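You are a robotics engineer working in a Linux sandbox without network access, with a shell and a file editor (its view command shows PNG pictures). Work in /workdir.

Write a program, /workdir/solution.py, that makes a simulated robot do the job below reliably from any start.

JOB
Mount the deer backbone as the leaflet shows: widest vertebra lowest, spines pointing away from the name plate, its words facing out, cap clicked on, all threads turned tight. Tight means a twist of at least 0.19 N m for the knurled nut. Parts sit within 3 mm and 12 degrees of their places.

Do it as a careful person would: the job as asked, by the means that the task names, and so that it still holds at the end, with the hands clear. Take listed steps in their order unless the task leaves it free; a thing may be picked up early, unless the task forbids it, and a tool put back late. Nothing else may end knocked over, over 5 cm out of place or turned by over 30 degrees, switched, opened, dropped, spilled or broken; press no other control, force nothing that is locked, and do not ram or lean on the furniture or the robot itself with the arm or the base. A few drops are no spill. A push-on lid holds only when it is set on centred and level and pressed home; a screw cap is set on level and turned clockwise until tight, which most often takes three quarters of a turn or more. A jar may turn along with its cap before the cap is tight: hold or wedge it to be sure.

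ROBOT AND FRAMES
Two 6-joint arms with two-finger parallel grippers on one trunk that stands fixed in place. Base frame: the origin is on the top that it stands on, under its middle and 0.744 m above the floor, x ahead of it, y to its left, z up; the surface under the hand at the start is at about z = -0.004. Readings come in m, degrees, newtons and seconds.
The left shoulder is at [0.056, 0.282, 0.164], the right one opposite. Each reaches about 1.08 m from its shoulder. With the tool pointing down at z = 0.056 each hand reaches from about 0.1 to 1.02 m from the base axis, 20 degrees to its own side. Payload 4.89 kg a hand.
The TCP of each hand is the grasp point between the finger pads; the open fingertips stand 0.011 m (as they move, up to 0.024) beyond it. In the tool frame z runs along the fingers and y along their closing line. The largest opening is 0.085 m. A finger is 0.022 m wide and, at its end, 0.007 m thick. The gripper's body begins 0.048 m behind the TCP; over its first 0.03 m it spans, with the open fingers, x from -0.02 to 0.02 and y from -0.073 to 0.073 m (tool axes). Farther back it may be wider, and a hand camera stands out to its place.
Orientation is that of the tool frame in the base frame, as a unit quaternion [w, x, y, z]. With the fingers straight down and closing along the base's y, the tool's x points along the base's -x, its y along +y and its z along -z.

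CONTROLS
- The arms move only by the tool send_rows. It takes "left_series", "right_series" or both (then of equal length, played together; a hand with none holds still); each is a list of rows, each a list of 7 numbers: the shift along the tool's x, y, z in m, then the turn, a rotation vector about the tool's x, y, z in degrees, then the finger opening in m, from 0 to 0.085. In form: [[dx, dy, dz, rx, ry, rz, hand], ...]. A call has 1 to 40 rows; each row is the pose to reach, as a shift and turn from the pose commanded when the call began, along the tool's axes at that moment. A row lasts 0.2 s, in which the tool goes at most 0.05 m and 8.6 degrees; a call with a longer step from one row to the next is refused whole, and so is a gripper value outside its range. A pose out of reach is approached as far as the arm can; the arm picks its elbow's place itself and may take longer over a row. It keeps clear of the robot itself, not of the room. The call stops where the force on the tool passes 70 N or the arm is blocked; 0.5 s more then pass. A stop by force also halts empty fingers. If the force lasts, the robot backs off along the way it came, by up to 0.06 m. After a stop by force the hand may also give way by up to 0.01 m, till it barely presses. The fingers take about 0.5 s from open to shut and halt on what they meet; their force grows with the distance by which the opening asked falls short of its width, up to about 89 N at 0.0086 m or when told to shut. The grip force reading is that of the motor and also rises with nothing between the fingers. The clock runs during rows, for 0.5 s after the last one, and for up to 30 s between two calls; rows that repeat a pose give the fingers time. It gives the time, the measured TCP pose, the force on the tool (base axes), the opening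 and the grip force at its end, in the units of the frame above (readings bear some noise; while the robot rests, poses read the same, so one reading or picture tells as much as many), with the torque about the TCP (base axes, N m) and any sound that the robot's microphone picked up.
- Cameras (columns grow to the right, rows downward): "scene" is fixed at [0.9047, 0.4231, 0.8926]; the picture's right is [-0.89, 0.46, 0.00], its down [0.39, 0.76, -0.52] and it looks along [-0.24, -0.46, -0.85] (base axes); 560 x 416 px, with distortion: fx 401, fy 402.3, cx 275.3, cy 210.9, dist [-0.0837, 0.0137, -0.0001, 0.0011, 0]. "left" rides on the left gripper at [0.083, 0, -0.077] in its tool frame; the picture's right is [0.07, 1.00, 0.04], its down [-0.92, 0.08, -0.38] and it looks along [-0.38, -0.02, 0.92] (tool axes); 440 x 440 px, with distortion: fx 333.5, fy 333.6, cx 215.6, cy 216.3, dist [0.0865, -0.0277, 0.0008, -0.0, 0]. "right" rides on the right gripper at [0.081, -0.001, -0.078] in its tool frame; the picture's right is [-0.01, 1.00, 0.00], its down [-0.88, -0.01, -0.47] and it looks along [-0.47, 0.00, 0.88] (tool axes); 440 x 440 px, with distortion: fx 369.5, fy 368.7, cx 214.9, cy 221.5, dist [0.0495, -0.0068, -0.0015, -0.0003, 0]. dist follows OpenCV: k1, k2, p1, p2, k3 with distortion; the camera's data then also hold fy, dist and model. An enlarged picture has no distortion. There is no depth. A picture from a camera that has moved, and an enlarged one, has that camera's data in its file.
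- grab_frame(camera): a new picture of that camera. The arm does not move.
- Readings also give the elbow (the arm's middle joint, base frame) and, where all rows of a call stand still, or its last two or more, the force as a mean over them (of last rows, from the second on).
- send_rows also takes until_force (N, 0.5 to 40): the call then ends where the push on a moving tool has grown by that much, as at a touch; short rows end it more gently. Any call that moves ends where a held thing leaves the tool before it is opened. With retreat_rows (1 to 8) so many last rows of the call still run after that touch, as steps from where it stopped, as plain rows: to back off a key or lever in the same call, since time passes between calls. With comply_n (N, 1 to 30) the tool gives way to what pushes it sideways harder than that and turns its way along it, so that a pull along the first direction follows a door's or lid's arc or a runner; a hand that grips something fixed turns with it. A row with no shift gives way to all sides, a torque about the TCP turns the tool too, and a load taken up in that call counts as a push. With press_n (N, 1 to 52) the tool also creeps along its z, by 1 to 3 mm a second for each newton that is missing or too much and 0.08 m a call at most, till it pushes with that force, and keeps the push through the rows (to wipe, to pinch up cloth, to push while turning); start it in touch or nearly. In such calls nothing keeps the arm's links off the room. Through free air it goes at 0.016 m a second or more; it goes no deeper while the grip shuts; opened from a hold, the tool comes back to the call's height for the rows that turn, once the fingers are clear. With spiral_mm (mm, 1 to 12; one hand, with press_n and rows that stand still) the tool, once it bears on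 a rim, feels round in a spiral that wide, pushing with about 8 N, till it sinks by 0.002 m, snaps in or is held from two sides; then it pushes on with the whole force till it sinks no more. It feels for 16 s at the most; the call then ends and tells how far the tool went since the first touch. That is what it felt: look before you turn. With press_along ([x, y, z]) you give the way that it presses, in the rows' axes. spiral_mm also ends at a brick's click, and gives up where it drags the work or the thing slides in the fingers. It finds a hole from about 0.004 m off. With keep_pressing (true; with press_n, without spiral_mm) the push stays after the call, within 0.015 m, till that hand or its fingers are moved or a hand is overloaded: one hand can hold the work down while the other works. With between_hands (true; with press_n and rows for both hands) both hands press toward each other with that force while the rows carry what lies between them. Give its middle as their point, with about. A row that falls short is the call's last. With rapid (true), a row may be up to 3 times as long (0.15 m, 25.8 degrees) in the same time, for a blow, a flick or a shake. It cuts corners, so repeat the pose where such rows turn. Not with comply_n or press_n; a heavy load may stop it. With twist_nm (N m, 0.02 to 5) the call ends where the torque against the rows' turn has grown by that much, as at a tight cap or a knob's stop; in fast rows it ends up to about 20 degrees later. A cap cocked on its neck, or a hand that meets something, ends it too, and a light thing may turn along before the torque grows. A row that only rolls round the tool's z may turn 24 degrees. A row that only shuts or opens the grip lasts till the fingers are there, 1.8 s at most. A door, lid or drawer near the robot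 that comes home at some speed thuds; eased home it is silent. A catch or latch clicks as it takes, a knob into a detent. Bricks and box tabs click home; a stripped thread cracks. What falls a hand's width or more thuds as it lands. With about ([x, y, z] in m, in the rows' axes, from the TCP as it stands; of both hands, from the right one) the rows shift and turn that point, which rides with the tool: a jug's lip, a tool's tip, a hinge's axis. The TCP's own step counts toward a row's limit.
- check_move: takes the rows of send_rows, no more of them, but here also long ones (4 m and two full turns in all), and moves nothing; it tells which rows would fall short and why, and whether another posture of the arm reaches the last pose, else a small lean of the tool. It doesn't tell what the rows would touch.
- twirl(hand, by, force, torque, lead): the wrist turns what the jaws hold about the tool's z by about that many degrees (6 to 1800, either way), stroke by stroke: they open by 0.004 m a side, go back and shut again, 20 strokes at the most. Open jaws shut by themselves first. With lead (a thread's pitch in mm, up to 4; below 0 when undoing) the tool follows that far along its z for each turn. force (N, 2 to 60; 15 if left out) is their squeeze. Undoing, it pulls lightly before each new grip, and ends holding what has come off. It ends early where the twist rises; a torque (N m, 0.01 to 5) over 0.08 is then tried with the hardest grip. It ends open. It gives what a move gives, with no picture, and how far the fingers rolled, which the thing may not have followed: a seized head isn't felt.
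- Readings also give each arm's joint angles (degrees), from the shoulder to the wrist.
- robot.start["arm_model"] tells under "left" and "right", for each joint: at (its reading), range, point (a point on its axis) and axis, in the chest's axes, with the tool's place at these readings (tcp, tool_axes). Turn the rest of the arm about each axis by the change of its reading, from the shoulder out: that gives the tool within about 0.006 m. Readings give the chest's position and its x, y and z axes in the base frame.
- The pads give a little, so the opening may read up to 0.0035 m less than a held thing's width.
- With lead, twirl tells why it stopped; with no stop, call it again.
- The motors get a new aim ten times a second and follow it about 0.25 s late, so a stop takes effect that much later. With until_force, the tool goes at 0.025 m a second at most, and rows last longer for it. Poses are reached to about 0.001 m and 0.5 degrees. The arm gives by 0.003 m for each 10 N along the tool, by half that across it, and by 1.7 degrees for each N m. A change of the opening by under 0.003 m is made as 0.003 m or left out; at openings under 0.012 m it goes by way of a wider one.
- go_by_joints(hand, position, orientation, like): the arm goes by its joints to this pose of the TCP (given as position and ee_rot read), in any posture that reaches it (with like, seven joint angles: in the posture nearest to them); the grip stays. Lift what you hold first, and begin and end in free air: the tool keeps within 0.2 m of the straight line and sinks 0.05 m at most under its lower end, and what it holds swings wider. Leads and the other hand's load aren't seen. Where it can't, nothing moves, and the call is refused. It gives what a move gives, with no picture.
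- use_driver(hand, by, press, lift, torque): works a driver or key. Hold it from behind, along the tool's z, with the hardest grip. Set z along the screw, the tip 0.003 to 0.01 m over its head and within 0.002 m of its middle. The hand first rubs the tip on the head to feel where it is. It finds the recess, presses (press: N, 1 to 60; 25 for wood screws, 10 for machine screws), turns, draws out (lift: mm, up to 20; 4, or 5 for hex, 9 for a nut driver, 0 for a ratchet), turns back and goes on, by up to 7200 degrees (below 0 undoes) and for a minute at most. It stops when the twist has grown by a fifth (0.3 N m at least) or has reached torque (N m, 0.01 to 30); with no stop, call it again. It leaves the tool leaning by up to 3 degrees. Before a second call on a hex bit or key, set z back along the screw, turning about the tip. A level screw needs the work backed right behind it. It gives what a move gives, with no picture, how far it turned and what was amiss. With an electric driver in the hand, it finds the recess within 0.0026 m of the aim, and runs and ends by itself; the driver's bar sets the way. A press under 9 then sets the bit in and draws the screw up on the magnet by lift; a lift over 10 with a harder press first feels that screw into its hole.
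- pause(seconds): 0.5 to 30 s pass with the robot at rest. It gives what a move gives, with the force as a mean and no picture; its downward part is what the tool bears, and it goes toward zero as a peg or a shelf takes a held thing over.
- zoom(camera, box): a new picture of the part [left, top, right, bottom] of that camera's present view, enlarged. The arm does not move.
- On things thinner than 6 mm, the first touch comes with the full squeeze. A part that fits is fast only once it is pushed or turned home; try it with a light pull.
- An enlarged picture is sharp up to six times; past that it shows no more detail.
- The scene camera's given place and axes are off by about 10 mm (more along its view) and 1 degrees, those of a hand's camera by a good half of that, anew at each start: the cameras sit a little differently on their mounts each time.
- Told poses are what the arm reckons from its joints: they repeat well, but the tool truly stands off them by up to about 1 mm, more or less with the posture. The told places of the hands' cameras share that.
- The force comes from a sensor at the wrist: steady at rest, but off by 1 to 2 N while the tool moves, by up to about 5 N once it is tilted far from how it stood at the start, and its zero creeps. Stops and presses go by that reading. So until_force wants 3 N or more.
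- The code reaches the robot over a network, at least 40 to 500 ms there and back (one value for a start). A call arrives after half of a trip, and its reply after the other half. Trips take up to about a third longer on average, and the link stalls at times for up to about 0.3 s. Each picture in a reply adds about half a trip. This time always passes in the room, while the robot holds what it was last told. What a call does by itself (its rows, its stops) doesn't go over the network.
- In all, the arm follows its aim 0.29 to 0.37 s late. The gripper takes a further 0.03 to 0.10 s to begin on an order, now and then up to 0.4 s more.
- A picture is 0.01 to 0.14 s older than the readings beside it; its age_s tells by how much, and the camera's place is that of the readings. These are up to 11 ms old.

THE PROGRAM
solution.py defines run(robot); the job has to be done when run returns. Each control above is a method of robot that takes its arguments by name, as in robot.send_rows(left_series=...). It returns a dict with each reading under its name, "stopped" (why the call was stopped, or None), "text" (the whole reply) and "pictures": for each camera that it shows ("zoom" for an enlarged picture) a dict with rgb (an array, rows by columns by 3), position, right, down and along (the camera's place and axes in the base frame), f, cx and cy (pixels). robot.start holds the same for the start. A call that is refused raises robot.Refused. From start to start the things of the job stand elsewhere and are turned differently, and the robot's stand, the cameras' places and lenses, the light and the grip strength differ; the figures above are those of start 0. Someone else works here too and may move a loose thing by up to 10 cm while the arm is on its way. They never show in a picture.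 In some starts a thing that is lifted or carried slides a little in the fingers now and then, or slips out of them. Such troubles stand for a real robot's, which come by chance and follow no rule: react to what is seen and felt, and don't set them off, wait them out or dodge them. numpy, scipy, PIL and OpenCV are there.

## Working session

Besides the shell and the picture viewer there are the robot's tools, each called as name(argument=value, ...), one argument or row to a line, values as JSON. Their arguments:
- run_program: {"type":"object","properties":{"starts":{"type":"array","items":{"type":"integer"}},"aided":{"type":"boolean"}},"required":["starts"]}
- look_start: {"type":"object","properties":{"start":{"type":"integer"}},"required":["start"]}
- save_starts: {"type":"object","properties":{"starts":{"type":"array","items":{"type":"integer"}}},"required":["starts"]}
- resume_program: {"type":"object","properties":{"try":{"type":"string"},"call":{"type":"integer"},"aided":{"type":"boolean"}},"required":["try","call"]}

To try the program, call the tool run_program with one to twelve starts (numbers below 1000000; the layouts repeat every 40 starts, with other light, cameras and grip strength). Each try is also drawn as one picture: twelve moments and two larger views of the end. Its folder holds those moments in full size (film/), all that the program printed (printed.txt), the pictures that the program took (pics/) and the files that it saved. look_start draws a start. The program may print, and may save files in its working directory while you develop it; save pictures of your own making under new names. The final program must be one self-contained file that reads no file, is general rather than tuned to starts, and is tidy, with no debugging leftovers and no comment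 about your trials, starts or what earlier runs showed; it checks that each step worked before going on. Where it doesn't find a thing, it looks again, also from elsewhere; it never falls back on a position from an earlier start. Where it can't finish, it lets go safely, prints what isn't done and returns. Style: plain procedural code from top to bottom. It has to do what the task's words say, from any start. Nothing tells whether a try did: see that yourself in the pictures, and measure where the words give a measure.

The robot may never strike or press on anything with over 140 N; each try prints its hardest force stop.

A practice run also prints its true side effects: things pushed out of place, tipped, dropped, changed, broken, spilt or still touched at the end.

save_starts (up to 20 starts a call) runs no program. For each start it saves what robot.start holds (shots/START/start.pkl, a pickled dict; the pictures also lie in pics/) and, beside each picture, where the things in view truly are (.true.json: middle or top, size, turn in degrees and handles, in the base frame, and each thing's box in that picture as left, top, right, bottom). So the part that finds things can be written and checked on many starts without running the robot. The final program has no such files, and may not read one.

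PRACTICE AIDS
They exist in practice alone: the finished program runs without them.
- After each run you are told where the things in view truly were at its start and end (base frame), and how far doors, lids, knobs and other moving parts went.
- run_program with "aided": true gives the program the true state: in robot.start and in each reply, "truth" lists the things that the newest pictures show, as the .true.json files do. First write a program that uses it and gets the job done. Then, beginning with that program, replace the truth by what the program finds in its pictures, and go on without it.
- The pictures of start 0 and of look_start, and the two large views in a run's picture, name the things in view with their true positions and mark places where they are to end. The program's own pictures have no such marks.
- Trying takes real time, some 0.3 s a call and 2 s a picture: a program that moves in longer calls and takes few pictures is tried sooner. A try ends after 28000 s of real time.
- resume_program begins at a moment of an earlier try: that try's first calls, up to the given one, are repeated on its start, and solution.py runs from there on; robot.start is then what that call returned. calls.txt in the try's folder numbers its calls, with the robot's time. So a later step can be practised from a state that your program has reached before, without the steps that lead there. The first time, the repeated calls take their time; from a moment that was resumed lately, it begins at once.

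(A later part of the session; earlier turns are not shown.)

```bash
cd /workdir && cat src/h_plan.py
```

```text
# ---------------------------------------------------------------- choosing a hand and a grasp

# How each kind is set down: the right way, and halfway there from upside down. From halfway, the plate sinks on its back.
ATTITUDES = {kind: [turn(EX, tip) for tip in tips]
             for kind, tips in {'bone': (0, 90), 'disc': (0, 0), 'nut': (0, 90), 'cap': (90, 90), 'plate': (0, -9)}.items()}


def grasp_families(part):
    """For each: where the pads touch, the width there, azimuths, tilts, final tilts, and how far the tips go past in mm."""
    (width, depth, height), mid, all_round = size(part), shift(*middle(part)), range(0, 360, 15)
    return {
        'bone': [(mid, depth, (0, 180), (0, 25, -25, 45, -45, 180), (0,), (height / 2 / MM - 3, 6)),
                 (shift(z=height - 2.5 * MM), 0.027 * state['scale'], (60, 90, 120, 240, 270, 300), (0, 20, -20, 40, -40), (), (4, 1)),
                 (mid @ shift(y=depth / 2 - 4 * MM), 4.4 * MM, (90, 270), (56, -124, 62, -118, 48, -132, 90, -90), (), (3,)),
                 (shift(z=height / 2) @ turn(EX, -90), height, (0, 180), (60, -60), (), (2,))],
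        'disc': [(mid, width, all_round, (0, 20, -20), (0,), (6, 3.5, 1.2))],
        'nut': [(shift(z=0.63 * height), width, all_round, (0, 18, -18, 36, -36, 50, 56, 90), (0,), (5.5, 3.5, 2)),
                (shift(z=0.45 * height), width, all_round, (-124, -128, 180), (), (3.5, 2))],
        'cap': [(shift(z=0.45 * height), width, all_round[::2], (-90, -70, -55, -110, 90, 70, 110, 57, 130, 145),
                 (-90, -70, -55), (5.5, 3.5, 2)),
                (mid @ turn(EX, -90), height, (0, 180), (0, -30, -45, 50), (), (5.5, 3.5, 2)),
                (mid @ turn(EX, -90), height, all_round, (0,), (), (3.5,))],
        'plate': [(shift(z=0.75 * height), width, (-90, 90), (-25, -32, -18, -40, 0, 15, -10, 25, 55),
                   (-25, -32, -18, -40, 55), (7, 1)),
                  (shift(z=0.52 * height), width, (-90, 90), (55, -32, 90), (55,), (-7, 1))],
    }[part['kind']]


def grasps(part):
    """The ways to hold a part, cheapest first. Each gives the tool's pose in the part's frame.

    A grasp is 'final' if the part can be mounted in it; the others only serve to set it down in a better way.
    """
    if 'grasps' not in part:
        kind, options = part['kind'], []
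        for number, (touch, span, azimuths, tilts, finals, bites) in enumerate(grasp_families(part)):
            for azimuth, tilt, bite, aside, slack in itertools.product(azimuths, tilts, bites, (0, 4, -4, 7, -7), (13, 7)):
                pose = touch @ hand_down((0, 0, 0), azimuth, tilt) @ shift(aside * MM, 0, bite * MM - fingertip(span))
                cost = (0.3 * tilts.index(tilt) + 0.8 * bites.index(bite) + 0.25 * abs(aside)
                        + 3 * (kind == 'bone' and abs(aside) > 5) + (slack < 10) + 2 * number + 4 * (bite < 0))
                options.append({'pose': pose, 'width': span, 'gap': span + slack * MM, 'cost': cost,
                                'final': tilt in finals and (kind != 'plate' or azimuth * tilt > 0)})
        part['grasps'] = sorted(options, key=lambda grasp: grasp['cost'])
    return part['grasps']


def floor_room(part, pose, grasp, margin=2.5 * MM):
    """How far the fingertips stay above the board or the table while they close on the part at this pose."""
    points = cloud_of(part, pose)[:, :3]
    error = (points[:, 2] - ground(points, -MM)).min()
    tips = [line([-0.011, y, fingertip(gap)], [0.011, y, fingertip(gap)], 0.004)
            for gap in (grasp['gap'], grasp['width']) for side in (-1, 1) for y in side * (gap / 2 + np.array([0, 0.0075]))]
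    tips = carry(pose @ grasp['pose'], np.vstack(tips))
    return (tips[:, 2] - ground(tips, margin)).min() - (error if -7.5 * MM < error < 3.5 * MM else 0)


def above(pose, height):
    """A tool pose raised between its own fingers: upward, but not along the line on which they close."""
    return shift(*height * unit(EZ - pose[2, 1] * pose[:3, 1])) @ pose


def strain(hand, poses, gap, cloud):
    """How awkward these poses are for the arm; infinite where one is not possible. The leaflet could be moved."""
    room = min(clearance(hand, pose, gap, cloud) for pose in poses)
    roll = abs(wrist_roll(hand, poses[0]))
    if room < 1.5 * MM or roll > ROLL_LIMIT - 9:
        return np.inf
    if not any(waiting_places(OTHER[hand], poses, cloud_of(things['leaflet'], things['leaflet']['pose']), 0.045)):
        return np.inf
    reach = np.linalg.norm(poses[0][:2, 3] - state['shoulder'][hand][:2])
    return (max(0, 5 - room / MM) / 2 + (roll / 160) ** 2 / 2 + 6 * max(0, reach - 0.65) + 0.3 * (hand not in state['stand_z'])
            + 3 * hinders(things['leaflet']['pose'], hand, poses))


def hinders(leaflet_pose, hand, poses):
    cloud = cloud_of(things['leaflet'], leaflet_pose)
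    return any(-1 < clearance(hand, pose, 0.06, cloud) < 1.5 * MM for pose in poses)


def entry(part):
    """Where a part first meets the rod or the slot, in the stand's frame."""
    return shift(*state['scale'] * np.array([0, SLOT_Y, SLOT_TOP] if part['kind'] == 'plate' else [0, 0, ROD_TOP]))


def way_down(part, grasp_pose):
    """How far the hand can take a part down from its entry: to its seat, or till the rod nears the palm."""
    way = entry(part)[2, 3] - seat(part)[2, 3]
    if part['name'] not in STACK:
        return way
    overhang = max(0, fingertip(size(part)[1]) - grasp_pose[2, 3] + 1.5 * MM)
    return min(way - overhang - (NUT_THREAD + MM) * (part['kind'] == 'nut'), 0.043 + grasp_pose[2, 3])


def spying(part, pose):
    """From the tool's pose at the entry, a pose from which its camera sees both the part and its goal."""
    aside = {'plate': 0.0, 'cap': 0.0}.get(part['kind'], -0.028) * pose[:3, 0] * [1, 1, 0]
    aside -= {'bone': 0.018, 'plate': 0.005}.get(part['kind'], 0) * things['stand']['pose'][:3, 1]
    return shift(*(aside + (0.022 if part['kind'] == 'plate' else 0.014) * EZ)) @ pose


def mounting_poses(part, grasp_pose, spin):
    pose = things['stand']['pose'] @ entry(part) @ turn(EZ, spin) @ grasp_pose
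    return [shift(z=-way_down(part, grasp_pose)) @ pose, spying(part, pose)]


def picking_poses(pose, grasp):
    return [pose @ grasp['pose'], above(pose @ grasp['pose'], 0.06)]


def suits(part, pose, grasp):
    """Whether the hand is above the part and off the ground. For a flat plate, the fingertips have to reach the ground."""
    hand = pose @ grasp['pose']
    least, most = (0.2 * MM, 2 * MM) if is_flat_plate(part, pose) else (1.4 * MM, 1)
    return lean(-hand[:3, 2]) <= 65 and abs(hand[2, 1]) <= 0.4 and least < floor_room(part, pose, grasp) < most


def picking_cost(hand, part, pose, grasp, cloud):
    if not suits(part, pose, grasp):
        return np.inf
    failures = sum(hand == earlier and apart(tried, grasp['pose'])[1] < 20 for earlier, tried in part['failed'])
    cloud = np.vstack([cloud, cloud_of(part, pose)])
    change = part['seen_by'][-1:] == [OTHER[hand]]
    return grasp['cost'] + 1.5 * failures + 0.5 * change + strain(hand, picking_poses(pose, grasp), grasp['gap'], cloud)


def mounting_plan(part, pose, endings):
    """The best way to take the part from this pose straight to the stand; None if there is none."""
    cloud, best = obstacles(part['name'], *part['movable']), None
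    at_stand = obstacles(*PARTS, *part['movable'], 'stand') if part['name'] in STACK else cloud
    for (number, grasp), hand in itertools.product(enumerate(grasps(part)), HANDS):
        limit = best['cost'] if best else 30
        cost = picking_cost(hand, part, pose, grasp, cloud) if grasp['final'] and grasp['cost'] < limit else np.inf
        if cost >= limit:
            continue
        if (number, hand) not in endings:
            endings[number, hand] = min((strain(hand, mounting_poses(part, grasp['pose'], spin), grasp['gap'], at_stand), spin)
                                        for spin in range(0, 360 if part['kind'] in ROUND else 1, 20))
        ending, spin = endings[number, hand]
        if cost + ending < limit:
            best = {'cost': cost + ending, 'hand': hand, 'grasp': grasp, 'spin': spin,
                    'poses': picking_poses(pose, grasp) + mounting_poses(part, grasp['pose'], spin)}
    return best


def free_rests(part, near, attitude):
    """Poses in which the part could rest on the board in this attitude, in the roomiest places near a point."""
    board, cloud = things['board'], obstacles(part['name'])
    places = carry(board['pose'], [[x, y, 0] for x in np.arange(-0.32, 0.33, 0.04) for y in (-0.08, -0.04, 0, 0.04, 0.08)])
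    room = (cdist(places[:, :2], cloud[:, :2]) - cloud[:, 3] - 0.3 * np.minimum(cloud[:, 2], 0.25)).min(1)
    order = np.argsort(0.15 * np.linalg.norm(places - near, axis=1) - np.minimum(room, 0.1))
    rest = attitude @ shift(*-middle(part))
    rest, chosen = shift(z=-cloud_of(part, rest)[:, 2].min()) @ rest, []
    for place in places[order][room[order] > 0.025]:
        if len(chosen) < 6 and all(np.linalg.norm(place - centre(part, rests[0])) > 0.1 for rests in chosen):
            rests = [upright(place, yaw) @ rest for yaw in range(0, 360, 30)]
            if rests := [pose for pose in rests if cloud_distance(cloud_of(part, pose), cloud) > 0.012]:
                chosen.append(rests)
    return chosen


def spun(part, rest, grasp):
    """A round part's rest, turned about its own axis so that the hand is on top if it lies on its side."""
    return rest @ turn(EZ, 90 - heading(-grasp['pose'][:3, 2])) if part['kind'] in ROUND else rest


def picks(part, pose, rest, cloud, count):
    """The first few ways to take the part at this pose that also serve to bring it to this rest: cost, hand and grasp."""
    found = ((picking_cost(hand, part, pose, grasp, cloud), hand, grasp) for grasp in grasps(part)
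             if suits(part, pose, grasp) and suits(part, spun(part, rest, grasp), grasp) for hand in HANDS)
    return sorted(itertools.islice((pick for pick in found if pick[0] < 30), count), key=lambda pick: pick[0])


def moving_plan(part, attitude, onward_cost):
    """A way to set the part down in this attitude where it can be taken better; None if there is none."""
    cloud, places = obstacles(part['name'], *part['movable']), free_rests(part, centre(part), attitude)
    ways = picks(part, part['pose'], places[0][0], cloud, 40) if places else []
    for rests in places if ways else []:
        best = None
        for rest in rests:
            onward = onward_cost(rest)
            for cost, hand, grasp in ways:
                limit, goal = best['cost'] if best else 60, spun(part, rest, grasp)
                cost += 4 + onward
                cost += picking_cost(hand, part, goal, grasp, cloud) - grasp['cost'] if cost < limit else 0
                if cost < limit:
                    best = {'cost': cost, 'hand': hand, 'grasp': grasp, 'rest': goal,
                            'poses': picking_poses(part['pose'], grasp) + picking_poses(goal, grasp)}
        if best:
            return best
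    return None


def make_plan(part):
    """The best way to deal with the part; None if there is none.

    A part that lies upside down is righted in two steps. It may first have to be turned to face another way.
    """
    pose, endings, (right, halfway) = part['pose'], {}, ATTITUDES[part['kind']]

    def mounting_cost(rest):
        return (mounting_plan(part, rest, endings) or {'cost': np.inf})['cost']

    def tipping_cost(attitude, rest):
        ways = picks(part, rest, shift(z=0.2) @ attitude, obstacles(part['name'], *part['movable']), 4)
        return ways[0][0] if ways else np.inf

    if is_upside_down(part, pose):
        attitude, plans = halfway, [moving_plan(part, halfway, functools.partial(tipping_cost, right))]
    else:
        attitude, plans = right, [mounting_plan(part, pose, endings)]
        if not plans[0] or plans[0]['cost'] > 12:
            plans.append(moving_plan(part, right, mounting_cost))
    return (min(filter(None, plans), key=lambda plan: plan['cost'], default=None)
            or moving_plan(part, frame(pose[:3, :3]), functools.partial(tipping_cost, attitude)))
```

```bash
cd /workdir && sed -n 1,300p src/j_work.py
```

```text
# ---------------------------------------------------------------- picking up and setting down

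SQUEEZE = 5 * MM


def is_holding(hand):
    return opening(hand) > state['gap'][hand] + 1.5 * MM


def view_radius(part):
    return max(size(part)) / 2 + 0.02


def look_closely(hand, part, azimuth):
    """Find the part anew from above, after a miss from elsewhere. Find the board's edge too, if it lies near."""
    point, radius = centre(part), view_radius(part) + 0.005
    state['gap'][hand] = WIDE_OPEN
    if part['kind'] == 'plate' and lean(part['pose'][:3, 2]) < 45:
        front = heading(-part['pose'][:3, 1]) + np.array([0, -15, 15, -30, 30, -45, 45, -55, 55])
        options = [(0.25, (30,), front[:3]), (0.25, (30, 22), front[:7]), (0.42, (30, 22), front[:7]), (0.42, (35,), front)]
    else:
        slants = (30, 20) if part['kind'] == 'nut' and is_upside_down(part, part['pose']) else (0, 15, 30)
        options = [(0.23, slants[:1], (azimuth,)), (0.23, slants), (0.42,)]
    first = misses_near(point) % len(options)
    views = (look(hand, point, radius, *option, most_hidden=share)
             for share in (0.15, 0.35, 1.0) for option in options[first:] + options[:first])
    view = next(filter(None, views), None)
    if view is None:
        raise Trouble(f"the hand cannot get over the {part['name']}")
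    if beyond('board', point) > -0.02:
        refit_board([take(hand)])
    score, pose = best_fit(part, [part['pose']], view, 0.008, 1)
    lose(part)
    note([(score + 0.08 * is_upside_down(part, pose), part, pose)] + recognise([part['kind']], view, project(view, point)))
    if part['pose'] is None:
        state['misses'].append(point)
        raise Trouble(f"the {part['name']} is not where it was")
    part['seen_by'].append(hand)
    return view


def measure_hold(hand, part, guess):
    """The part's pose in the tool's frame, from a picture of it between the fingers; None if it isn't seen there."""
    radius = max(size(part)[0 if part['kind'] == 'plate' else 1:]) / 2 + 0.013
    view = take(hand, centre(part, tool(hand) @ guess), radius)
    view['told'] = inverse(view['tool']) @ view['told']
    pose, support = fit(part, guess, [view], (3 * MM, 1 * MM, 2 * MM, 6, 8, 6), 0.007)
    pose, support = fit(part, pose, [view], (3 * MM, 1 * MM, 2 * MM, 6, 8, 6))
    if support[0] < 0.3:
        return None
    if part['name'] in STACK and np.degrees(np.linalg.norm(pose[:3, 2] - guess[:3, 2])) < 2:
        level = shift(*(centre(part, pose) - centre(part, guess))) @ guess
        pose, support = fit(part, level, [view], (2 * MM, 1 * MM, 1 * MM, 0, 0, 6))
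    return pose


def pick_up(hand, part, grasp, top_view):
    """Take the part and lift it. Gives its pose in the tool's frame."""
    state['gap'][hand] = grasp['gap']
    travel_to(hand, above(part['pose'] @ grasp['pose'], 0.06))
    pose, support = either_way_up(part, [top_view, take(hand, centre(part), view_radius(part))])
    if support[1] < 0.4:
        lose(part)
        raise Trouble(f"the {part['name']} is not where it was")
    if apart(pose, part['pose'])[1] > 90:
        put(part, pose)
        raise Trouble(f"the {part['name']} lies the other way up")
    part['pose'], goal = pose, pose @ grasp['pose']
    if clearance(hand, goal, grasp['gap'], obstacles(part['name'])) < 0.3 * MM or floor_room(part, pose, grasp, MM) < 0.1 * MM:
        raise Trouble(f"there is no room for the fingers round the {part['name']}")
    pinpoint(hand, above(goal, 0.035))
    slide(hand, above(goal, 5 * MM), 0.004, until_force=4)['stopped'] or slide(hand, goal, 0.0015, until_force=4)
    if apart(tool(hand), goal)[0] > 3 * MM:
        raise Trouble(f"the fingers met something on their way to the {part['name']}")
    if is_flat_plate(part, pose):
        set_gap(hand, grasp['width'] + 5 * MM)
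        lower(hand, goal)
    expected = inverse(tool(hand)) @ pose
    held = measure_hold(hand, part, expected)
    if held is None or np.linalg.norm(centre(part, held) - centre(part, expected)) > 4 * MM:
        raise Trouble(f"the {part['name']} has moved")
    set_gap(hand, grasp['width'] - SQUEEZE)
    if not is_holding(hand) or opening(hand) > grasp['width'] + 3 * MM:
        raise Trouble(f"the fingers did not close on the {part['name']} properly")
    x, _, z = centre(part, held)
    held = shift(*([x, centre(part, inverse(grasp['pose']))[1], z] - centre(part, expected))) @ expected
    points = cloud_of(part, held)[:, :3]
    state['load'][hand] = np.array([points.min(0), points.max(0)])
    lose(part)
    if slide(hand, above(goal, 0.06), 0.015)['stopped'] or not is_holding(hand):
        raise Trouble(f"the {part['name']} did not come along")
    return held


def let_go(hand, gap, rise):
    set_gap(hand, gap)
    state['load'][hand] = None
    slide(hand, above(state['aim'][hand], rise), 0.02)


def lower(hand, goal):
    """Go down to the goal and a little past it, or till the load touches."""
    if not slide(hand, shift(z=5 * MM) @ goal, 0.004, until_force=4)['stopped']:
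        slide(hand, shift(z=-12 * MM) @ goal, 0.6 * MM, until_force=3)


def set_down(hand, part, grasp, held, rest):
    travel_to(hand, shift(z=0.04) @ rest @ inverse(held))
    seen = measure_hold(hand, part, held)
    lower(hand, rest @ inverse(held if seen is None else seen))
    put(part, rest)
    let_go(hand, grasp['gap'], 0.06)


def set_aside(hand, part, grasp):
    """Put down a part that could not be mounted: in a free place if one can be reached, else right below the hand."""
    try:
        search('stand')
        cloud, places = obstacles(), free_rests(part, tool(hand)[:3, 3], ATTITUDES[part['kind']][0])
        goals = [shift(z=0.05) @ rest @ grasp['pose'] for rests in places for rest in rests
                 if strain(hand, picking_poses(rest, grasp), grasp['gap'], cloud) < 3]
        travel(hand, sorted(goals, key=lambda goal: effort(hand, goal)))
    finally:
        lose(part, tool(hand) @ inverse(grasp['pose']))
        if is_holding(hand):
            lower(hand, shift(z=state['board_z'] + 0.025 - tool(hand)[2, 3]) @ state['aim'][hand])
        let_go(hand, grasp['gap'], 0.06)


# ---------------------------------------------------------------- mounting

def measure_stand(hand, point, radius, others=()):
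    """Fit the stand to pictures of its slate and of the place that matters now, which has the last word."""
    stand, others = things['stand'], riders(things['stand']['pose']) + list(others)
    pose = upright([*stand['pose'][:2, 3], state['stand_z'][hand]], heading(stand['pose'][:3, 0]))
    views = [take(hand, point, radius), take(hand, pose[:3, 3] + 0.02 * EZ, 0.1)]
    pose, support = fit(stand, pose, views, (5 * MM, 5 * MM, 0.4 * MM, 0, 0, 4), 0.01, others)
    if support.max() < 0.25:
        lose(stand)
        raise Trouble('the stand is not where it was')
    pose, support = fit(stand, pose, views[:1], (1 * MM, 1 * MM, 0.3 * MM, 0, 0, 0.3), 0.0, others)
    put(stand, pose)


def measure_nut(hand, others=()):
    """Place the stand by the nut on its rod. Gives how far the nut is above its seat."""
    nut, stand, below = things['nut'], things['stand'], (things[STACK[-2]], things[STACK[-2]]['pose'])
    view = take(hand, rod_tip() - 0.012 * EZ, 0.032)
    pose, support = fit(nut, nut['pose'], [view], (2 * MM, 2 * MM, 2 * MM, 0, 0, 0), 0.008, [(stand, stand['pose']), below, *others])
    if support[0] < 0.22:
        lose(stand)
        raise Trouble('the stand is not where it was')
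    offset = pose[:3, 3] - nut['pose'][:3, 3]
    put(stand, shift(*offset[:2]) @ stand['pose'])
    return offset[2]


def line_up(hand, part, held, spin):
    """Measure the part in the hand and its goal. Gives the tool's pose at the entry, and the part's in the tool."""
    travel_to(hand, spying(part, things['stand']['pose'] @ entry(part) @ turn(EZ, spin) @ inverse(held)))
    held, rise = measure_hold(hand, part, held), 0.0
    if held is None:
        raise Trouble(f"the {part['name']} does not sit right between the fingers")
    in_hand = [(part, tool(hand) @ held)]
    if part['kind'] == 'cap':
        rise = measure_nut(hand, in_hand)
    elif part['kind'] == 'plate':
        measure_stand(hand, (things['stand']['pose'] @ entry(part))[:3, 3], 0.05, in_hand)
    else:
        measure_stand(hand, rod_tip() - 0.015 * EZ, 0.025, in_hand)
    return shift(z=rise) @ things['stand']['pose'] @ entry(part) @ turn(EZ, spin) @ inverse(held), held


def feel_down(hand, goal, way, enough, step, push, radius):
    """Go this way down from the goal. Where the load catches too soon, back off and try again a little to the side.

    Tells whether it got deep enough.
    """
    for x, y, _ in [(0, 0, 0), *ring(radius, 0, 7)[[0, 3, 6, 2, 5, 1, 4]]]:
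        if x or y:
            slide(hand, shift(x, y, tool(hand)[2, 3] - goal[2, 3] + 2.5 * MM) @ goal)
        slide(hand, shift(x, y, -way) @ goal, step, until_force=push)
        if goal[2, 3] - tool(hand)[2, 3] > enough:
            return True
    return False


def thread(hand, part, grasp, held, goal, radius):
    """Take the part down from its entry and open the fingers. Tells whether it is off the hand."""
    kind, way = part['kind'], way_down(part, inverse(held))
    slide(hand, shift(z=0.012) @ goal, 0.015)
    pinpoint(hand, shift(z=2.5 * MM) @ goal, 0.3 * MM)
    if feel_down(hand, goal, 6 * MM, 4 * MM, 0.8 * MM, {'plate': 10, 'nut': 6, 'cap': 6}.get(kind, 3.5), radius):
        if kind in ('bone', 'disc'):
            feel_down(hand, goal, way, PAST_SHOULDER, 2.5 * MM, 6, 0.8 * MM)
        else:
            slide(hand, shift(z=-way - 2 * MM * (kind != 'nut')) @ goal, way / 9, until_force=6)
    if not is_holding(hand):
        return True
    seen = held if kind == 'cap' else measure_hold(hand, part, held)
    if seen is None or apart(held, seen)[1] > 12:
        return False
    depth = (goal @ held - tool(hand) @ seen)[2, 3]
    if depth < (0.02 if kind == 'bone' else 0.6 * way):
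        return False
    set_gap(hand, grasp['gap'])
    if kind == 'bone' and depth < PAST_SHOULDER:
        hanging = measure_hold(hand, part, seen)
        if hanging is not None and apart(hanging, seen)[0] < 5 * MM:
            set_gap(hand, grasp['width'] - SQUEEZE)
            return not is_holding(hand)
    return True


def insert(hand, part, grasp, held, spin):
    """Put the part on the rod or into the slot, feeling for the opening if it doesn't go in at once."""
    for radius in (1.0, 1.3, 2.0, 1.0):
        goal, held = line_up(hand, part, held, spin)
        try:
            if thread(hand, part, grasp, held, goal, radius * MM):
                state['load'][hand], state['gap'][hand] = None, grasp['gap']
                return
        finally:
            slide(hand, shift(z=goal[2, 3] + 0.02 - tool(hand)[2, 3]) @ state['aim'][hand], 0.004 if is_holding(hand) else 0.02)
    raise Trouble(f"the {part['name']} would not go on")


def is_seated(hand, part):
    """Whether the part is seen in its place, within its play: from where the hand is or else from some side."""
    stand = things['stand']
    pose = stand['pose'] @ seat(part) @ shift(z=NUT_THREAD * (part['kind'] == 'nut'))
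    others = [(stand, stand['pose'])] + [rider for rider in riders(stand['pose']) if rider[0] is not part]
    point, radius, front = centre(part, pose), view_radius(part), heading(-pose[:3, 1])
    sides = (look(hand, point, radius, 0.25, (50, 35), front + side + np.arange(-45, 46, 15)) for side in (0, 120, 240))
    for view in filter(None, itertools.chain([take(hand, point, radius)], sides)):
        for yaw in (0, 4, -4, 8, -8):
            found, support = fit(part, pose @ turn(EZ, yaw), [view], (0.7 * MM, 0.7 * MM, 3 * MM, 1, 1, 4), 0.004, others)
            if support[0] > 0.42 and apart(found, pose)[0] < 3 * MM:
                return True
    return False


def try_mounting(part):
    """One try at a part. It may only get as far as a better place on the board."""
    search('stand')
    search(part['name'])
    plan = make_plan(part)
    hand = plan['hand'] if plan else min(state['stand_z'], key=lambda hand: -SIDE[hand] * centre(part)[1])
    if plan and hinders(things['leaflet']['pose'], hand, plan['poses']):
        refuge = leaflet_refuge(plan)
        return part['movable'].clear() if refuge is None else move_leaflet(refuge)
    if hand not in state['stand_z']:
        calibrate(hand)
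    view = look_closely(hand, part, heading(plan['poses'][0][:3, 0]) if plan else 0)
    plan = make_plan(part)
    if plan is None:
        raise Trouble(f"no hand can take the {part['name']} where it lies")
    hand, grasp = plan['hand'], plan['grasp']
    if hand not in part['seen_by'] or hinders(things['leaflet']['pose'], hand, plan['poses']):
        return
    try:
        held = pick_up(hand, part, grasp, view)
        if 'rest' in plan:
            return set_down(hand, part, grasp, held, plan['rest'])
        insert(hand, part, grasp, held, plan['spin'])
    except Trouble:
        part['failed'].append((hand, grasp['pose']))
        if state['load'][hand] is not None and is_holding(hand):
            set_aside(hand, part, grasp)
        else:
            if state['load'][hand] is not None:
                lose(part, tool(hand) @ inverse(grasp['pose']))
            let_go(hand, grasp['gap'], 0.06)
        raise
    if not is_seated(hand, part):
        lose(part, things['stand']['pose'] @ seat(part))
        raise Trouble(f"the {part['name']} is not seen in its place")
    part['mounted'], part['pose'] = True, things['stand']['pose'] @ seat(part)


def persist(step, record, key, tries):
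    """Repeat a step till it has noted under this key that it worked. Tells whether it did."""
    for _ in range(tries):
        try:
            step()
        except Trouble as trouble:
            print('Trouble:', trouble)
        if record.get(key):
            return True
    return False


# ---------------------------------------------------------------- tightening the nut and clicking the cap on

# For each try at the nut: the twist to reach, in N m (0.19 is asked for), and the push as a share of the grip.
TIGHTENINGS = ((0.27, 0.33), (0.25, 0.5), (0.23, 0.22), (0.21, 0.33), (0.2, 0.15))
STROKE = 2 * (ROLL_LIMIT - 7)
STAND_OFF = shift(z=-0.05)
```

```bash
cd /workdir && sed -n 300,560p src/j_work.py
```

```text
def over_rod(hand, z, roll):
    return rolled_pose(hand, np.r_[rod_tip()[:2], z], -EZ, roll)


def nearest_hands():
    return sorted(state['stand_z'], key=lambda hand: np.linalg.norm(tool(hand)[:3, 3] - rod_tip()))


def hover_over_rod(hands, height, roll):
    """Bring the first of these hands that can work there over the rod, and measure the stand. Gives that hand."""
    for hand in hands:
        state['gap'][hand] = WIDE_OPEN
        if not hinders(things['leaflet']['pose'], hand, [over_rod(hand, rod_tip()[2], 0)]) and travel(
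                hand, [over_rod(hand, rod_tip()[2] + height, roll)]):
            measure_stand(hand, rod_tip() - 0.015 * EZ, 0.025)
            return hand
    raise Trouble('no hand can get over the rod')


def steadying_poses(hand):
    """Where this hand's shut fingers can bear on a corner of the slate while the other turns the nut; the roomiest first."""
    other, cloud, options = OTHER[hand], obstacles('stand'), []
    sweep = np.vstack([arm_cloud(other, over_rod(other, rod_tip()[2] + height, roll))
                       for height in (0, 0.05) for roll in range(-160, 161, 40)])
    corners = carry(things['stand']['pose'], state['scale'] * rectangle(0.115, 0.076, SLATE_TOP))
    for corner, azimuth, tilt in itertools.product(corners, range(0, 360, 15), (-28, -36, 45, 55)):
        pose = hand_down(corner, azimuth, tilt) @ shift(0.011 * np.sign(tilt), 0, -fingertip(0))
        poses = pose, pose @ STAND_OFF
        room = min(clearance(hand, each, 0.0, cloud) for each in poses)
        if room > 7 * MM and (leeway := min(cloud_distance(arm_cloud(hand, each), sweep) for each in poses)) > 0.025:
            options.append((3 * min(room, 0.014) + min(leeway, 0.05), pose))
    return [pose for _, pose in sorted(options, key=lambda option: -option[0])]


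def steady_stand(hand, poses):
    """Hold the stand down in the first of these poses that the hand can get to. Gives that pose; None if there is none."""
    set_gap(hand, 0.0)
    for pose in poses[:8]:
        if withdraw(hand, [pose @ STAND_OFF], PACES[:1]):
            lower(hand, pose)
            if apart(tool(hand), pose)[0] < 5 * MM:
                play(hand, [state['aim'][hand]] * 8, press_n=18, press_along=(-pose[2, :3]).tolist(), keep_pressing=True)
                state['aim'][hand] = shift(z=-5 * MM) @ tool(hand)  # the arm gives so much under the push
                return pose
            slide(hand, pose @ STAND_OFF, 0.01)
    return None


def twist(hand):
    return state['read'][hand + '_ft_torque'][2]


def has_clicked():
    return 'click' in state['heard'] or 'snap' in state['heard']


def bear_down(hand, newtons, free_force, way):
    """Press down till the hand pushes so hard, has sunk this way or hears a click."""
    floor, clicked = tool(hand)[2, 3] - way, has_clicked()
    for _ in range(60):
        missing = newtons - (force(hand)[2] - free_force)
        if missing < 1 or tool(hand)[2, 3] < floor or has_clicked() != clicked:
            break
        aim = shift(z=-np.clip(GIVE * missing, 0.8 * MM, 2 * MM)) @ state['aim'][hand]
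        if slide(hand, aim)['stopped']:
            break
        state['aim'][hand] = aim


def nut_level():
    """The height of the TCP while the fingers hold the nut on its seat."""
    nut = things['nut']
    return things['stand']['pose'][2, 3] + seat(nut)[2, 3] + 6 * MM + fingertip(size(nut)[0])


def reach_nut(hand, pose, height):
    pinpoint(hand, shift(z=height) @ pose)
    if slide(hand, pose, 0.004, until_force=4)['stopped']:
        raise Trouble('the fingers met something on their way to the nut')


def spin_nut(hand, start, width):
    """Turn the nut down, stroke by stroke from this pose, till it meets the stack."""
    for _ in range(20):
        pinpoint(hand, start)
        free_twist = twist(hand)
        set_gap(hand, width - SQUEEZE)
        if not is_holding(hand):
            raise Trouble('the nut is not between the fingers')
        if roll_by(hand, STROKE, twist_nm=0.07)['stopped']:
            roll_by(hand, 6)
        seated = twist(hand) - free_twist > 0.055
        set_gap(hand, width + 9 * MM)
        roll_by(hand, wrist_roll(hand, start) - wrist_roll(hand, tool(hand)))
        if seated:
            break


def is_reached(twists, wanted):
    """Single readings scatter: two have to reach the twist wanted, or four come near it."""
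    return sorted(twists)[-2] >= wanted or sorted(twists)[-4] >= (wanted + 0.2) / 2


def turn_nut(hand, wanted, share):
    """Spin the nut down, then turn it on while bearing on it. Tells whether it took the twist wanted.

    The push helps to keep the stand put. The pads have to carry it besides the twist, so it is a share of what the grip gives.
    """
    width, z = size(things['nut'])[0], nut_level()
    start, state['gap'][hand] = over_rod(hand, z, -STROKE / 2), width + 9 * MM
    try:
        reach_nut(hand, start, 0.025)
        spin_nut(hand, start, width)
        free_force, free_twist = force(hand)[2], twist(hand)
        set_gap(hand, 0.0)
        level = state['aim'][hand][2, 3]
        bear_down(hand, share * min(state['read'][hand + '_grip_force'], 55), free_force, 1.5 * MM)
        twists = [0.0] * 4
        while len(twists) < 20 and not is_reached(twists, wanted) and tool(hand)[2, 3] > z - 4 * MM:
            roll_by(hand, 6 if twists[-1] < wanted else 2)
            twists.append(twist(hand) - free_twist)
        roll_by(hand, -1)
        slide(hand, shift(z=level - state['aim'][hand][2, 3]) @ state['aim'][hand], 0.003)
    finally:
        let_go(hand, width + 0.02, 0.045)
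    return is_reached(twists, wanted)


def tighten_nut(wanted, share):
    """One hand turns the nut tight. The other, if there is room for it, keeps the stand from turning along."""
    search('stand')
    options = {hand: steadying_poses(OTHER[hand]) for hand in state['stand_z']}
    hand = hover_over_rod(sorted(options, key=lambda hand: -len(options[hand])), 0.045, -STROKE / 2)
    hold = steady_stand(OTHER[hand], options[hand])
    try:
        measure_stand(hand, rod_tip() - 0.015 * EZ, 0.025)
        reached = turn_nut(hand, wanted, share * (hold is None))
    finally:
        if hold is not None:
            slide(OTHER[hand], shift(z=8 * MM) @ hold, 0.003)
            slide(OTHER[hand], hold @ STAND_OFF, 0.01)
    things['nut']['tight'] = reached and abs(measure_nut(hand)) < 2.5 * MM
    state['heard'] = ''
    lose(things['stand'])


def click_cap():
    """Press the cap home with the palm, the open fingers on either side of the top vertebra.

    The microphone may miss the click, but no push fit withstands the whole push.
    """
    cap = things['cap']
    search('stand')
    hand = hover_over_rod(nearest_hands(), 0.06, 0)
    measure_nut(hand, [(cap, cap['pose'])])
    z, cloud = cap['pose'][2, 3] + size(cap)[2] - PALM, obstacles('cap', 'nut', 'stand')
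    goal = max((over_rod(hand, z, roll) for roll in range(-120, 121, 15)), key=lambda pose: clearance(hand, pose, WIDE_OPEN, cloud))
    pinpoint(hand, shift(z=0.085) @ goal)
    free_force = force(hand)[2]
    try:
        if slide(hand, shift(z=8 * MM) @ goal, 0.005, until_force=4)['stopped']:
            raise Trouble('the hand met something on its way to the cap')
        slide(hand, shift(z=-12 * MM) @ goal, 1.5 * MM, until_force=4)
        bear_down(hand, 55, free_force, 8 * MM)
        bear_down(hand, 15, free_force, 2 * MM)
        pressed = has_clicked() or force(hand)[2] - free_force > 52
    finally:
        slide(hand, shift(z=0.1) @ goal, 0.008)
    cap['clicked'] = pressed and is_seated(hand, cap)


# ---------------------------------------------------------------- the plate's slot, which may face something tall

def slot_strain(plate):
    """How awkward it is, at the least, to set the plate into the slot; infinite where no hand can."""
    cloud = obstacles(plate['name'], *plate['movable'])
    return min(grasp['cost'] + strain(hand, mounting_poses(plate, grasp['pose'], 0), grasp['gap'], cloud)
               for grasp in grasps(plate) if grasp['final'] and grasp['cost'] < 4 for hand in HANDS)


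def better_stand(plate):
    """By which offset and how many degrees to move the stand so that a hand can get at its slot."""
    stand, start = things['stand'], things['stand']['pose']
    cloud, brink = obstacles('stand', *PARTS[:-1]), max(-0.05, beyond('board', start[:3, 3]))
    for offset in (np.zeros(3), *ring(0.04, 0, 8)):
        options = []
        for swing in range(-180, 181, 30):
            path = [shift(*share * offset) @ start @ turn(EZ, share * swing) for share in np.linspace(0, 1, 13)]
            rooms = [cloud_distance(cloud_of(stand, pose), cloud) for pose in path]
            if beyond('board', path[-1][:3, 3]) <= brink and min(rooms) > min(8 * MM, rooms[0] - MM):
                put(stand, path[-1])
                direct = (mounting_plan(plate, plate['pose'], {}) or {'cost': np.inf})['cost']
                options.append((min(direct, slot_strain(plate) + 8) + abs(swing) / 200, swing))
                put(stand, start)
        if options and min(options)[0] < np.inf:
            return offset, min(options)[1]
    raise Trouble('no hand can get at the slot')


def move_stand(offset, swing):
    """Lift the stand a little by its tight nut, shift and turn it, and set it down again."""
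    stand, nut, cap = things['stand'], things['nut'], things['cap']
    hand, lift = hover_over_rod(nearest_hands(), 0.06, swing / 2), shift(z=0.01)
    measure_nut(hand, [(cap, cap['pose'])])
    start, state['gap'][hand] = over_rod(hand, nut_level(), swing / 2), size(nut)[0] + 9 * MM
    held, end = inverse(start) @ stand['pose'], shift(*offset) @ start @ turn(EZ, -swing)
    try:
        reach_nut(hand, start, 0.045)
        set_gap(hand, 0.0)
        way = [state['aim'][hand], lift @ start, lift @ end, end]
        play(hand, [pose for a, b in itertools.pairwise(way) for pose in between(hand, a, b, 0.002, 6)])
    finally:
        pose = tool(hand) @ held
        let_go(hand, size(nut)[0] + 0.02, 0.06)
        lose(stand, upright([*pose[:2, 3], state['board_z']], heading(pose[:3, 0])))


def try_plate(plate):
    """One try at the name plate. It may only get as far as turning the stand."""
    search('stand')
    search(plate['name'])
    if slot_strain(plate) < np.inf:
        try_mounting(plate)
    else:
        move_stand(*better_stand(plate))


# ---------------------------------------------------------------- the job

def put_leaflet_back():
    """Slide the leaflet home or, if no grip serves all the way, to one of its earlier places or a part of the way."""
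    leaflet = things['leaflet']
    measure_leaflet()
    away = apart(leaflet['pose'], leaflet['home'])[0]
    if away > 0.02:
        stops = [pose for pose in leaflet['trail'] if apart(pose, leaflet['home'])[0] < away - 0.015]
        move_leaflet(next(filter(can_slide, stops + leaflet_path(leaflet['home'])[-2:0:-1]), leaflet['home']))
    leaflet['back'] = apart(leaflet['pose'], leaflet['home'])[0] <= 0.02


def run(robot):
    wake_up(robot)
    nut, cap, leaflet = things['nut'], things['cap'], things['leaflet']
    if persist(survey, state, 'surveyed', 1):
        for part in map(things.get, PARTS):
            if not persist(functools.partial(try_plate if part['kind'] == 'plate' else try_mounting, part), part, 'mounted', 14):
                break
            if part is nut and not any(persist(functools.partial(tighten_nut, *way), nut, 'tight', 1) for way in TIGHTENINGS):
                break
            if part is cap:
                persist(click_cap, cap, 'clicked', 3)
        persist(put_leaflet_back, leaflet, 'back', 5)
    persist(stand_back, state, 'clear', 2)
    undone = [f'the {name} is not mounted' for name in PARTS if not things[name]['mounted']]
    undone += [words for done, words in ((nut.get('tight'), 'the nut is not tight'), (cap.get('clicked'), 'the cap has not clicked'),
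                                         (leaflet.get('back'), 'the leaflet was not seen back in its place')) if not done]
    print('Not done: ' + '; '.join(undone) if undone else 'The backbone is mounted.')
```

```bash
cd /workdir && cat src/a_base.py src/b_things.py
```

```text
import functools
import itertools

import cv2
import numpy as np
from numpy.lib.stride_tricks import sliding_window_view
from scipy import ndimage
from scipy.spatial import ConvexHull
from scipy.spatial.distance import cdist
from scipy.spatial.transform import Rotation

HANDS = ('left', 'right')
OTHER = {'left': 'right', 'right': 'left'}
SIDE = {'left': 1.0, 'right': -1.0}
EX, EY, EZ = np.eye(3)
MM = 0.001

# What the program has learnt so far: the robot's readings and calibration, and the things by name.
state = {}
things = {}


class Trouble(Exception):
    """A step did not work out."""


# ---------------------------------------------------------------- geometry

def frame(rotation=np.eye(3), position=(0, 0, 0)):
    pose = np.eye(4)
    pose[:3, :3], pose[:3, 3] = rotation, position
    return pose


def shift(x=0.0, y=0.0, z=0.0):
    return frame(position=(x, y, z))


def turn(axis, degrees):
    return frame(cv2.Rodrigues(np.asarray(axis, float) * np.radians(degrees))[0])


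def inverse(pose):
    return frame(pose[:3, :3].T, -pose[:3, :3].T @ pose[:3, 3])


def carry(pose, points):
    return np.asarray(points) @ pose[:3, :3].T + pose[:3, 3]


def unit(vector):
    return vector / np.maximum(np.linalg.norm(vector, axis=-1, keepdims=True), 1e-12)


def cross(a, b):
    return np.array([a[1] * b[2] - a[2] * b[1], a[2] * b[0] - a[0] * b[2], a[0] * b[1] - a[1] * b[0]])


def wrap(degrees):
    return (degrees + 180) % 360 - 180


def heading(vector):
    return np.degrees(np.arctan2(vector[1], vector[0]))


def lean(axis):
    """Degrees between a direction and straight up."""
    return np.degrees(np.arccos(np.clip(axis[2], -1, 1)))


def turn_vector(pose):
    return Rotation.from_matrix(pose[:3, :3]).as_rotvec(degrees=True)


def apart(a, b):
    """Distance in m and angle in degrees between two poses."""
    return np.linalg.norm(a[:3, 3] - b[:3, 3]), np.linalg.norm(turn_vector(inverse(a) @ b))


def upright(position, yaw=0.0):
    return shift(*position) @ turn(EZ, yaw)


def hand_down(position, azimuth, tilt=0.0):
    """Fingers down, camera on the side of the azimuth. A positive tilt swings the camera up over the fingers."""
    return upright(position, azimuth) @ turn(EX, 180) @ turn(EY, tilt)


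def line(a, b, step):
    a, b = np.array(a, float), np.array(b, float)
    return np.linspace(a, b, max(2, int(np.ceil(np.linalg.norm(b - a) / step)) + 1))


def balls(points, radius):
    """A cloud: points, each with a radius."""
    return np.c_[points, np.full(len(points), radius)]


def cloud_distance(a, b):
    return (cdist(a[:, :3], b[:, :3]) - a[:, 3:] - b[:, 3]).min()


# ---------------------------------------------------------------- the things' shapes
# A shape is made of convex solids and of marks: loops on or just under a face, such as the rim of a bore.
# Sizes are nominal, in mm; the kit's true scale is measured on the stand. A part's frame lies at the lower end of
# its bore, z along the bore. Assembled, all frames share the stand's axes: spines along +y, slot and words toward -y.

BOARD_THICKNESS = 9 * MM
SLATE_TOP, COLLAR_TOP, ROD_TOP = 20.2 * MM, 30.5 * MM, 251.2 * MM
SLOT_Y, SLOT_TOP, SLOT_FLOOR = -42.3 * MM, 29.2 * MM, 21.5 * MM
PAST_SHOULDER = 35 * MM  # this far down the rod, a part is on its square
NUT_THREAD = 6 * MM  # the last of the nut's way, which it has to be turned
CAP_LOOSE = 7 * MM  # how far the cap goes on before it has to be pressed


def ring(radius, z, count=32):
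    angles = np.arange(count) * 2 * np.pi / count
    return np.c_[radius * np.cos(angles), radius * np.sin(angles), np.full(count, z)]


def rectangle(width, depth, z, y=0):
    return np.array([[i * width / 2, y + j * depth / 2, z] for i, j in ((-1, -1), (1, -1), (1, 1), (-1, 1))])


def block(width, depth, bottom, top, y=0):
    return np.vstack([rectangle(width, depth, bottom, y), rectangle(width, depth, top, y)])


def lathe(*profile):
    return np.vstack([ring(radius, z) for radius, z in profile])


def ball(centre, radii):
    return np.vstack([ring(np.cos(rise), np.sin(rise), 10) for rise in np.radians([-72, -36, 0, 36, 72])]) * radii + centre


def post(x, y, z, radius, half_height):
    """An upright spindle. The hull of two of them is a blade."""
    return np.vstack([ring(radius * girth, z + half_height * rise, 6)
                      for girth, rise in ((0.4, -1), (1, -0.6), (1, 0.6), (0.4, 1))]) + [x, y, 0]


def stand_shape():
    slate, collar, shoulder, top = 20.16, 30.50, 221.31, 251.19
    slot_y, slot_top, rod, tip, lip = -42.30, 29.24, 5.90, 2.51, 2.08
    solids = [block(147, 107.87, 0, slate), block(70.71, 13.61, slate, slot_top, slot_y),
              lathe((19.7, slate), (19.7, 24.69), (13.27, collar)),
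              np.vstack([block(rod, rod, collar, shoulder), rectangle(3, 3, 223.11)]),
              lathe((tip, 220), (tip, top - 1), (tip - 0.5, top - 0.3), (1.2, top))]
    width, depth = 59.80, 3.41
    marks = [(rectangle(width + lip, depth + lip, slot_top, slot_y), EZ, 0), (rectangle(width, depth, slot_top - 1.01, slot_y), EZ, 1.5)]
    return solids, marks


def disc_shape():
    radius, height, bore, rim = 12.31, 5.90, 4.55, 5.59
    marks = [(ring(rim, height), EZ, 0), (ring(bore, height - 1), EZ, 1), (ring(rim, 0), -EZ, 0), (ring(bore, 1), -EZ, 1)]
    return [lathe((radius, 0), (radius, height))], marks


def nut_shape():
    radius, face, boss, height, bore, rim = 13.79, 12.88, 3.71, 13.63, 2.77, 3.05
    wheel = lathe((face, boss), (radius, boss + 1), (radius, height - 1), (face, height))
    marks = [(ring(rim, height), EZ, 0), (ring(bore, height - 0.5), EZ, 1), (ring(bore + 1, 0), -EZ, 0), (ring(bore, 1), -EZ, 1)]
    return [wheel, lathe((8.5, 0), (8.5, boss))], marks


def cap_shape():
    return [lathe((6.63, 0), (7.30, 5), (7.31, 9), (6.73, 13), (4.01, 17), (0.5, 18.73))], []


def plate_shape():
    label = rectangle(55.17, 20.75, -1.5, 19.43)[:, [0, 2, 1]]
    return [block(58.43, 2.96, 0, 31.4)], [(label, -EY, 0)]


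def holder_shape():
    return [block(70.7, 13.6, 0, 9)], []


def bone_shape(rank):
    height, reach, length = 29.42 - 0.98 * rank, 60.91 - 7.36 * rank, 39.07 + 0.97 * rank
    radius, face, waist, level = 13.51, 12.82, 9.21, height / 2
    body = [lathe((face, 0), (radius, 1.5), (radius, 3), (waist, 8)), lathe((waist, 2), (waist, height - 2)),
            lathe((waist, height - 8), (radius, height - 3), (radius, height - 1.5), (face, height))]
    elbow = post(0.57 * reach + 4.31, -0.43, level - 0.22, 1.77, 4.81)
    corner, fork = post(8.54, 17.43, level + 0.11, 2.87, 7.55), post(0, 25.20, level + 0.92, 2.47, 6.85)
    half = [np.vstack([post(10, 4.86, level - 0.22, 3.12, 1.43), elbow]),
            np.vstack([elbow, post(reach, -7.81, level + 2.60, 1.45, 5.97)]),
            np.vstack([post(9.53, 8, level + 0.56, 1.87, 7.63), corner]), np.vstack([corner, fork]),
            ball([12.25, 21.05, level + 7.48], [3.94, 3.44, 3.54]), ball([6.53, 24.50, level - 7.31], [2.90, 2.51, 4.12])]
    spine = np.vstack([post(0, 25, level + 0.45, 2.07, 7.25), post(0, length, level + 0.80, 2.22, 7.58)])
    marks = [(rectangle(side, side, z), normal, depth) for side, depth in ((9.84, 0), (6.17, 1.5))
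             for z, normal in ((height - depth, EZ), (depth, -EZ))]
    return body + half + [solid * [-1, 1, 1] for solid in half] + [spine], marks


def leaflet_shape():
    return [np.vstack([rectangle(420.00, 1, 1), rectangle(420.00, 1, 263.00, 150.00)])], []


def board_shape():
    return [block(823.5, 303.7, -0.1, 0)], []


def pedestal_shape():
    return [lathe((7, -8), (7, 0))], []


# For each kind: its shape, how closely that follows the real thing, and the spacing of its obstacle points.
KINDS = {'stand': (stand_shape, 0.6 * MM, 8 * MM), 'bone': (bone_shape, 0.7 * MM, 5 * MM),
         'disc': (disc_shape, 0.4 * MM, 5 * MM), 'nut': (nut_shape, 0.5 * MM, 5 * MM),
         'cap': (cap_shape, 0.4 * MM, 4 * MM), 'plate': (plate_shape, 0.5 * MM, 6 * MM),
         'holder': (holder_shape, 0.6 * MM, 7 * MM), 'pedestal': (pedestal_shape, 0.6 * MM, 7 * MM),
         'leaflet': (leaflet_shape, 5 * MM, 20 * MM), 'board': (board_shape, 3 * MM, 50 * MM)}


def surface_points(triangles, spacing):
    points = [triangles.reshape(-1, 3)]
    for a, b, c in triangles[np.ptp(triangles, axis=1).max(1) > spacing]:
        points += [line(a, point, spacing / 2) for point in line(b, c, spacing / 2)]
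    points = np.vstack(points)
    return points[np.unique(np.floor(points / spacing), axis=0, return_index=True)[1]]


@functools.cache
def shape(kind, *rank):
    """A shape's corners, the planes of its faces, its edges with their two faces each, and its marks."""
    builder, grain, spacing = KINDS[kind]
    solids, marks = builder(*rank)
    planes, firsts, edges, sides, triangles = [], [], [], [], []
    for solid in solids:
        hull = ConvexHull(solid * MM)
        firsts.append(len(planes))
        for face, (corners, neighbours) in enumerate(zip(hull.simplices, hull.neighbors)):
            for corner, neighbour in enumerate(neighbours):
                if face < neighbour and hull.equations[face, :3] @ hull.equations[neighbour, :3] < 0.99999:
                    edges.append(hull.points[np.delete(corners, corner)])
                    sides.append((len(planes) + face, len(planes) + neighbour))
        planes.extend(hull.equations)
        triangles.extend(hull.points[hull.simplices])
    planes, sides, corners = np.array(planes), np.array(sides), np.vstack(solids) * MM
    low, high = corners.min(0), corners.max(0)
    bend = (planes[sides[:, 0], :3] * planes[sides[:, 1], :3]).sum(1)
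    return {'solids': [solid * MM for solid in solids], 'planes': planes, 'firsts': firsts, 'edges': np.array(edges), 'sides': sides,
            'creases': (bend < 0.8) & (kind != 'bone'), 'size': high - low, 'middle': (low + high) / 2, 'grain': grain,
            'marks': [(np.stack([loop, np.roll(loop, 1, 0)], 1) * MM, normal, depth * MM) for loop, normal, depth in marks],
            'cloud': surface_points(np.array(triangles), spacing)}


def shape_of(thing):
    return shape('bone', thing['rank']) if thing['kind'] == 'bone' else shape(thing['kind'])


def scale_of(thing):
    return 1.0 if thing['kind'] == 'leaflet' else state['scale']


def size(thing):
    return shape_of(thing)['size'] * scale_of(thing)


def middle(thing):
    """The middle of a thing's bounding box, in its own frame."""
    return shape_of(thing)['middle'] * scale_of(thing)


def centre(thing, pose=None):
    return carry(thing['pose'] if pose is None else pose, middle(thing))


def turned_over(thing, pose, axis=EY):
    """The pose after half a turn about one of the thing's axes, which leaves its outline much the same."""
    return pose @ shift(*middle(thing)) @ turn(axis, 180) @ shift(*-middle(thing))


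def cloud_of(thing, pose):
    return balls(carry(pose, shape_of(thing)['cloud'] * scale_of(thing)), 0.0)


def placed(*but):
    """The things whose places are known, but for the board and those named."""
    return [thing for name, thing in things.items() if thing['pose'] is not None and name not in ('board', *but)]


def beyond(name, points):
    """How far outside the outline of the board or of the stand's slate the points lie; below zero within it."""
    thing = things[name]
    return (np.abs(carry(inverse(thing['pose']), points)[..., :2]) - size(thing)[:2] / 2).max(-1)


def ground(points, margin=0.0):
    """The height of what lies under the points: the stand's slate, the board or the table."""
    on_slate = things['stand']['pose'] is not None and beyond('stand', points) < min(margin, MM)
    return state['board_z'] + np.where(on_slate, SLATE_TOP * state['scale'], -BOARD_THICKNESS * (beyond('board', points) > margin))
```

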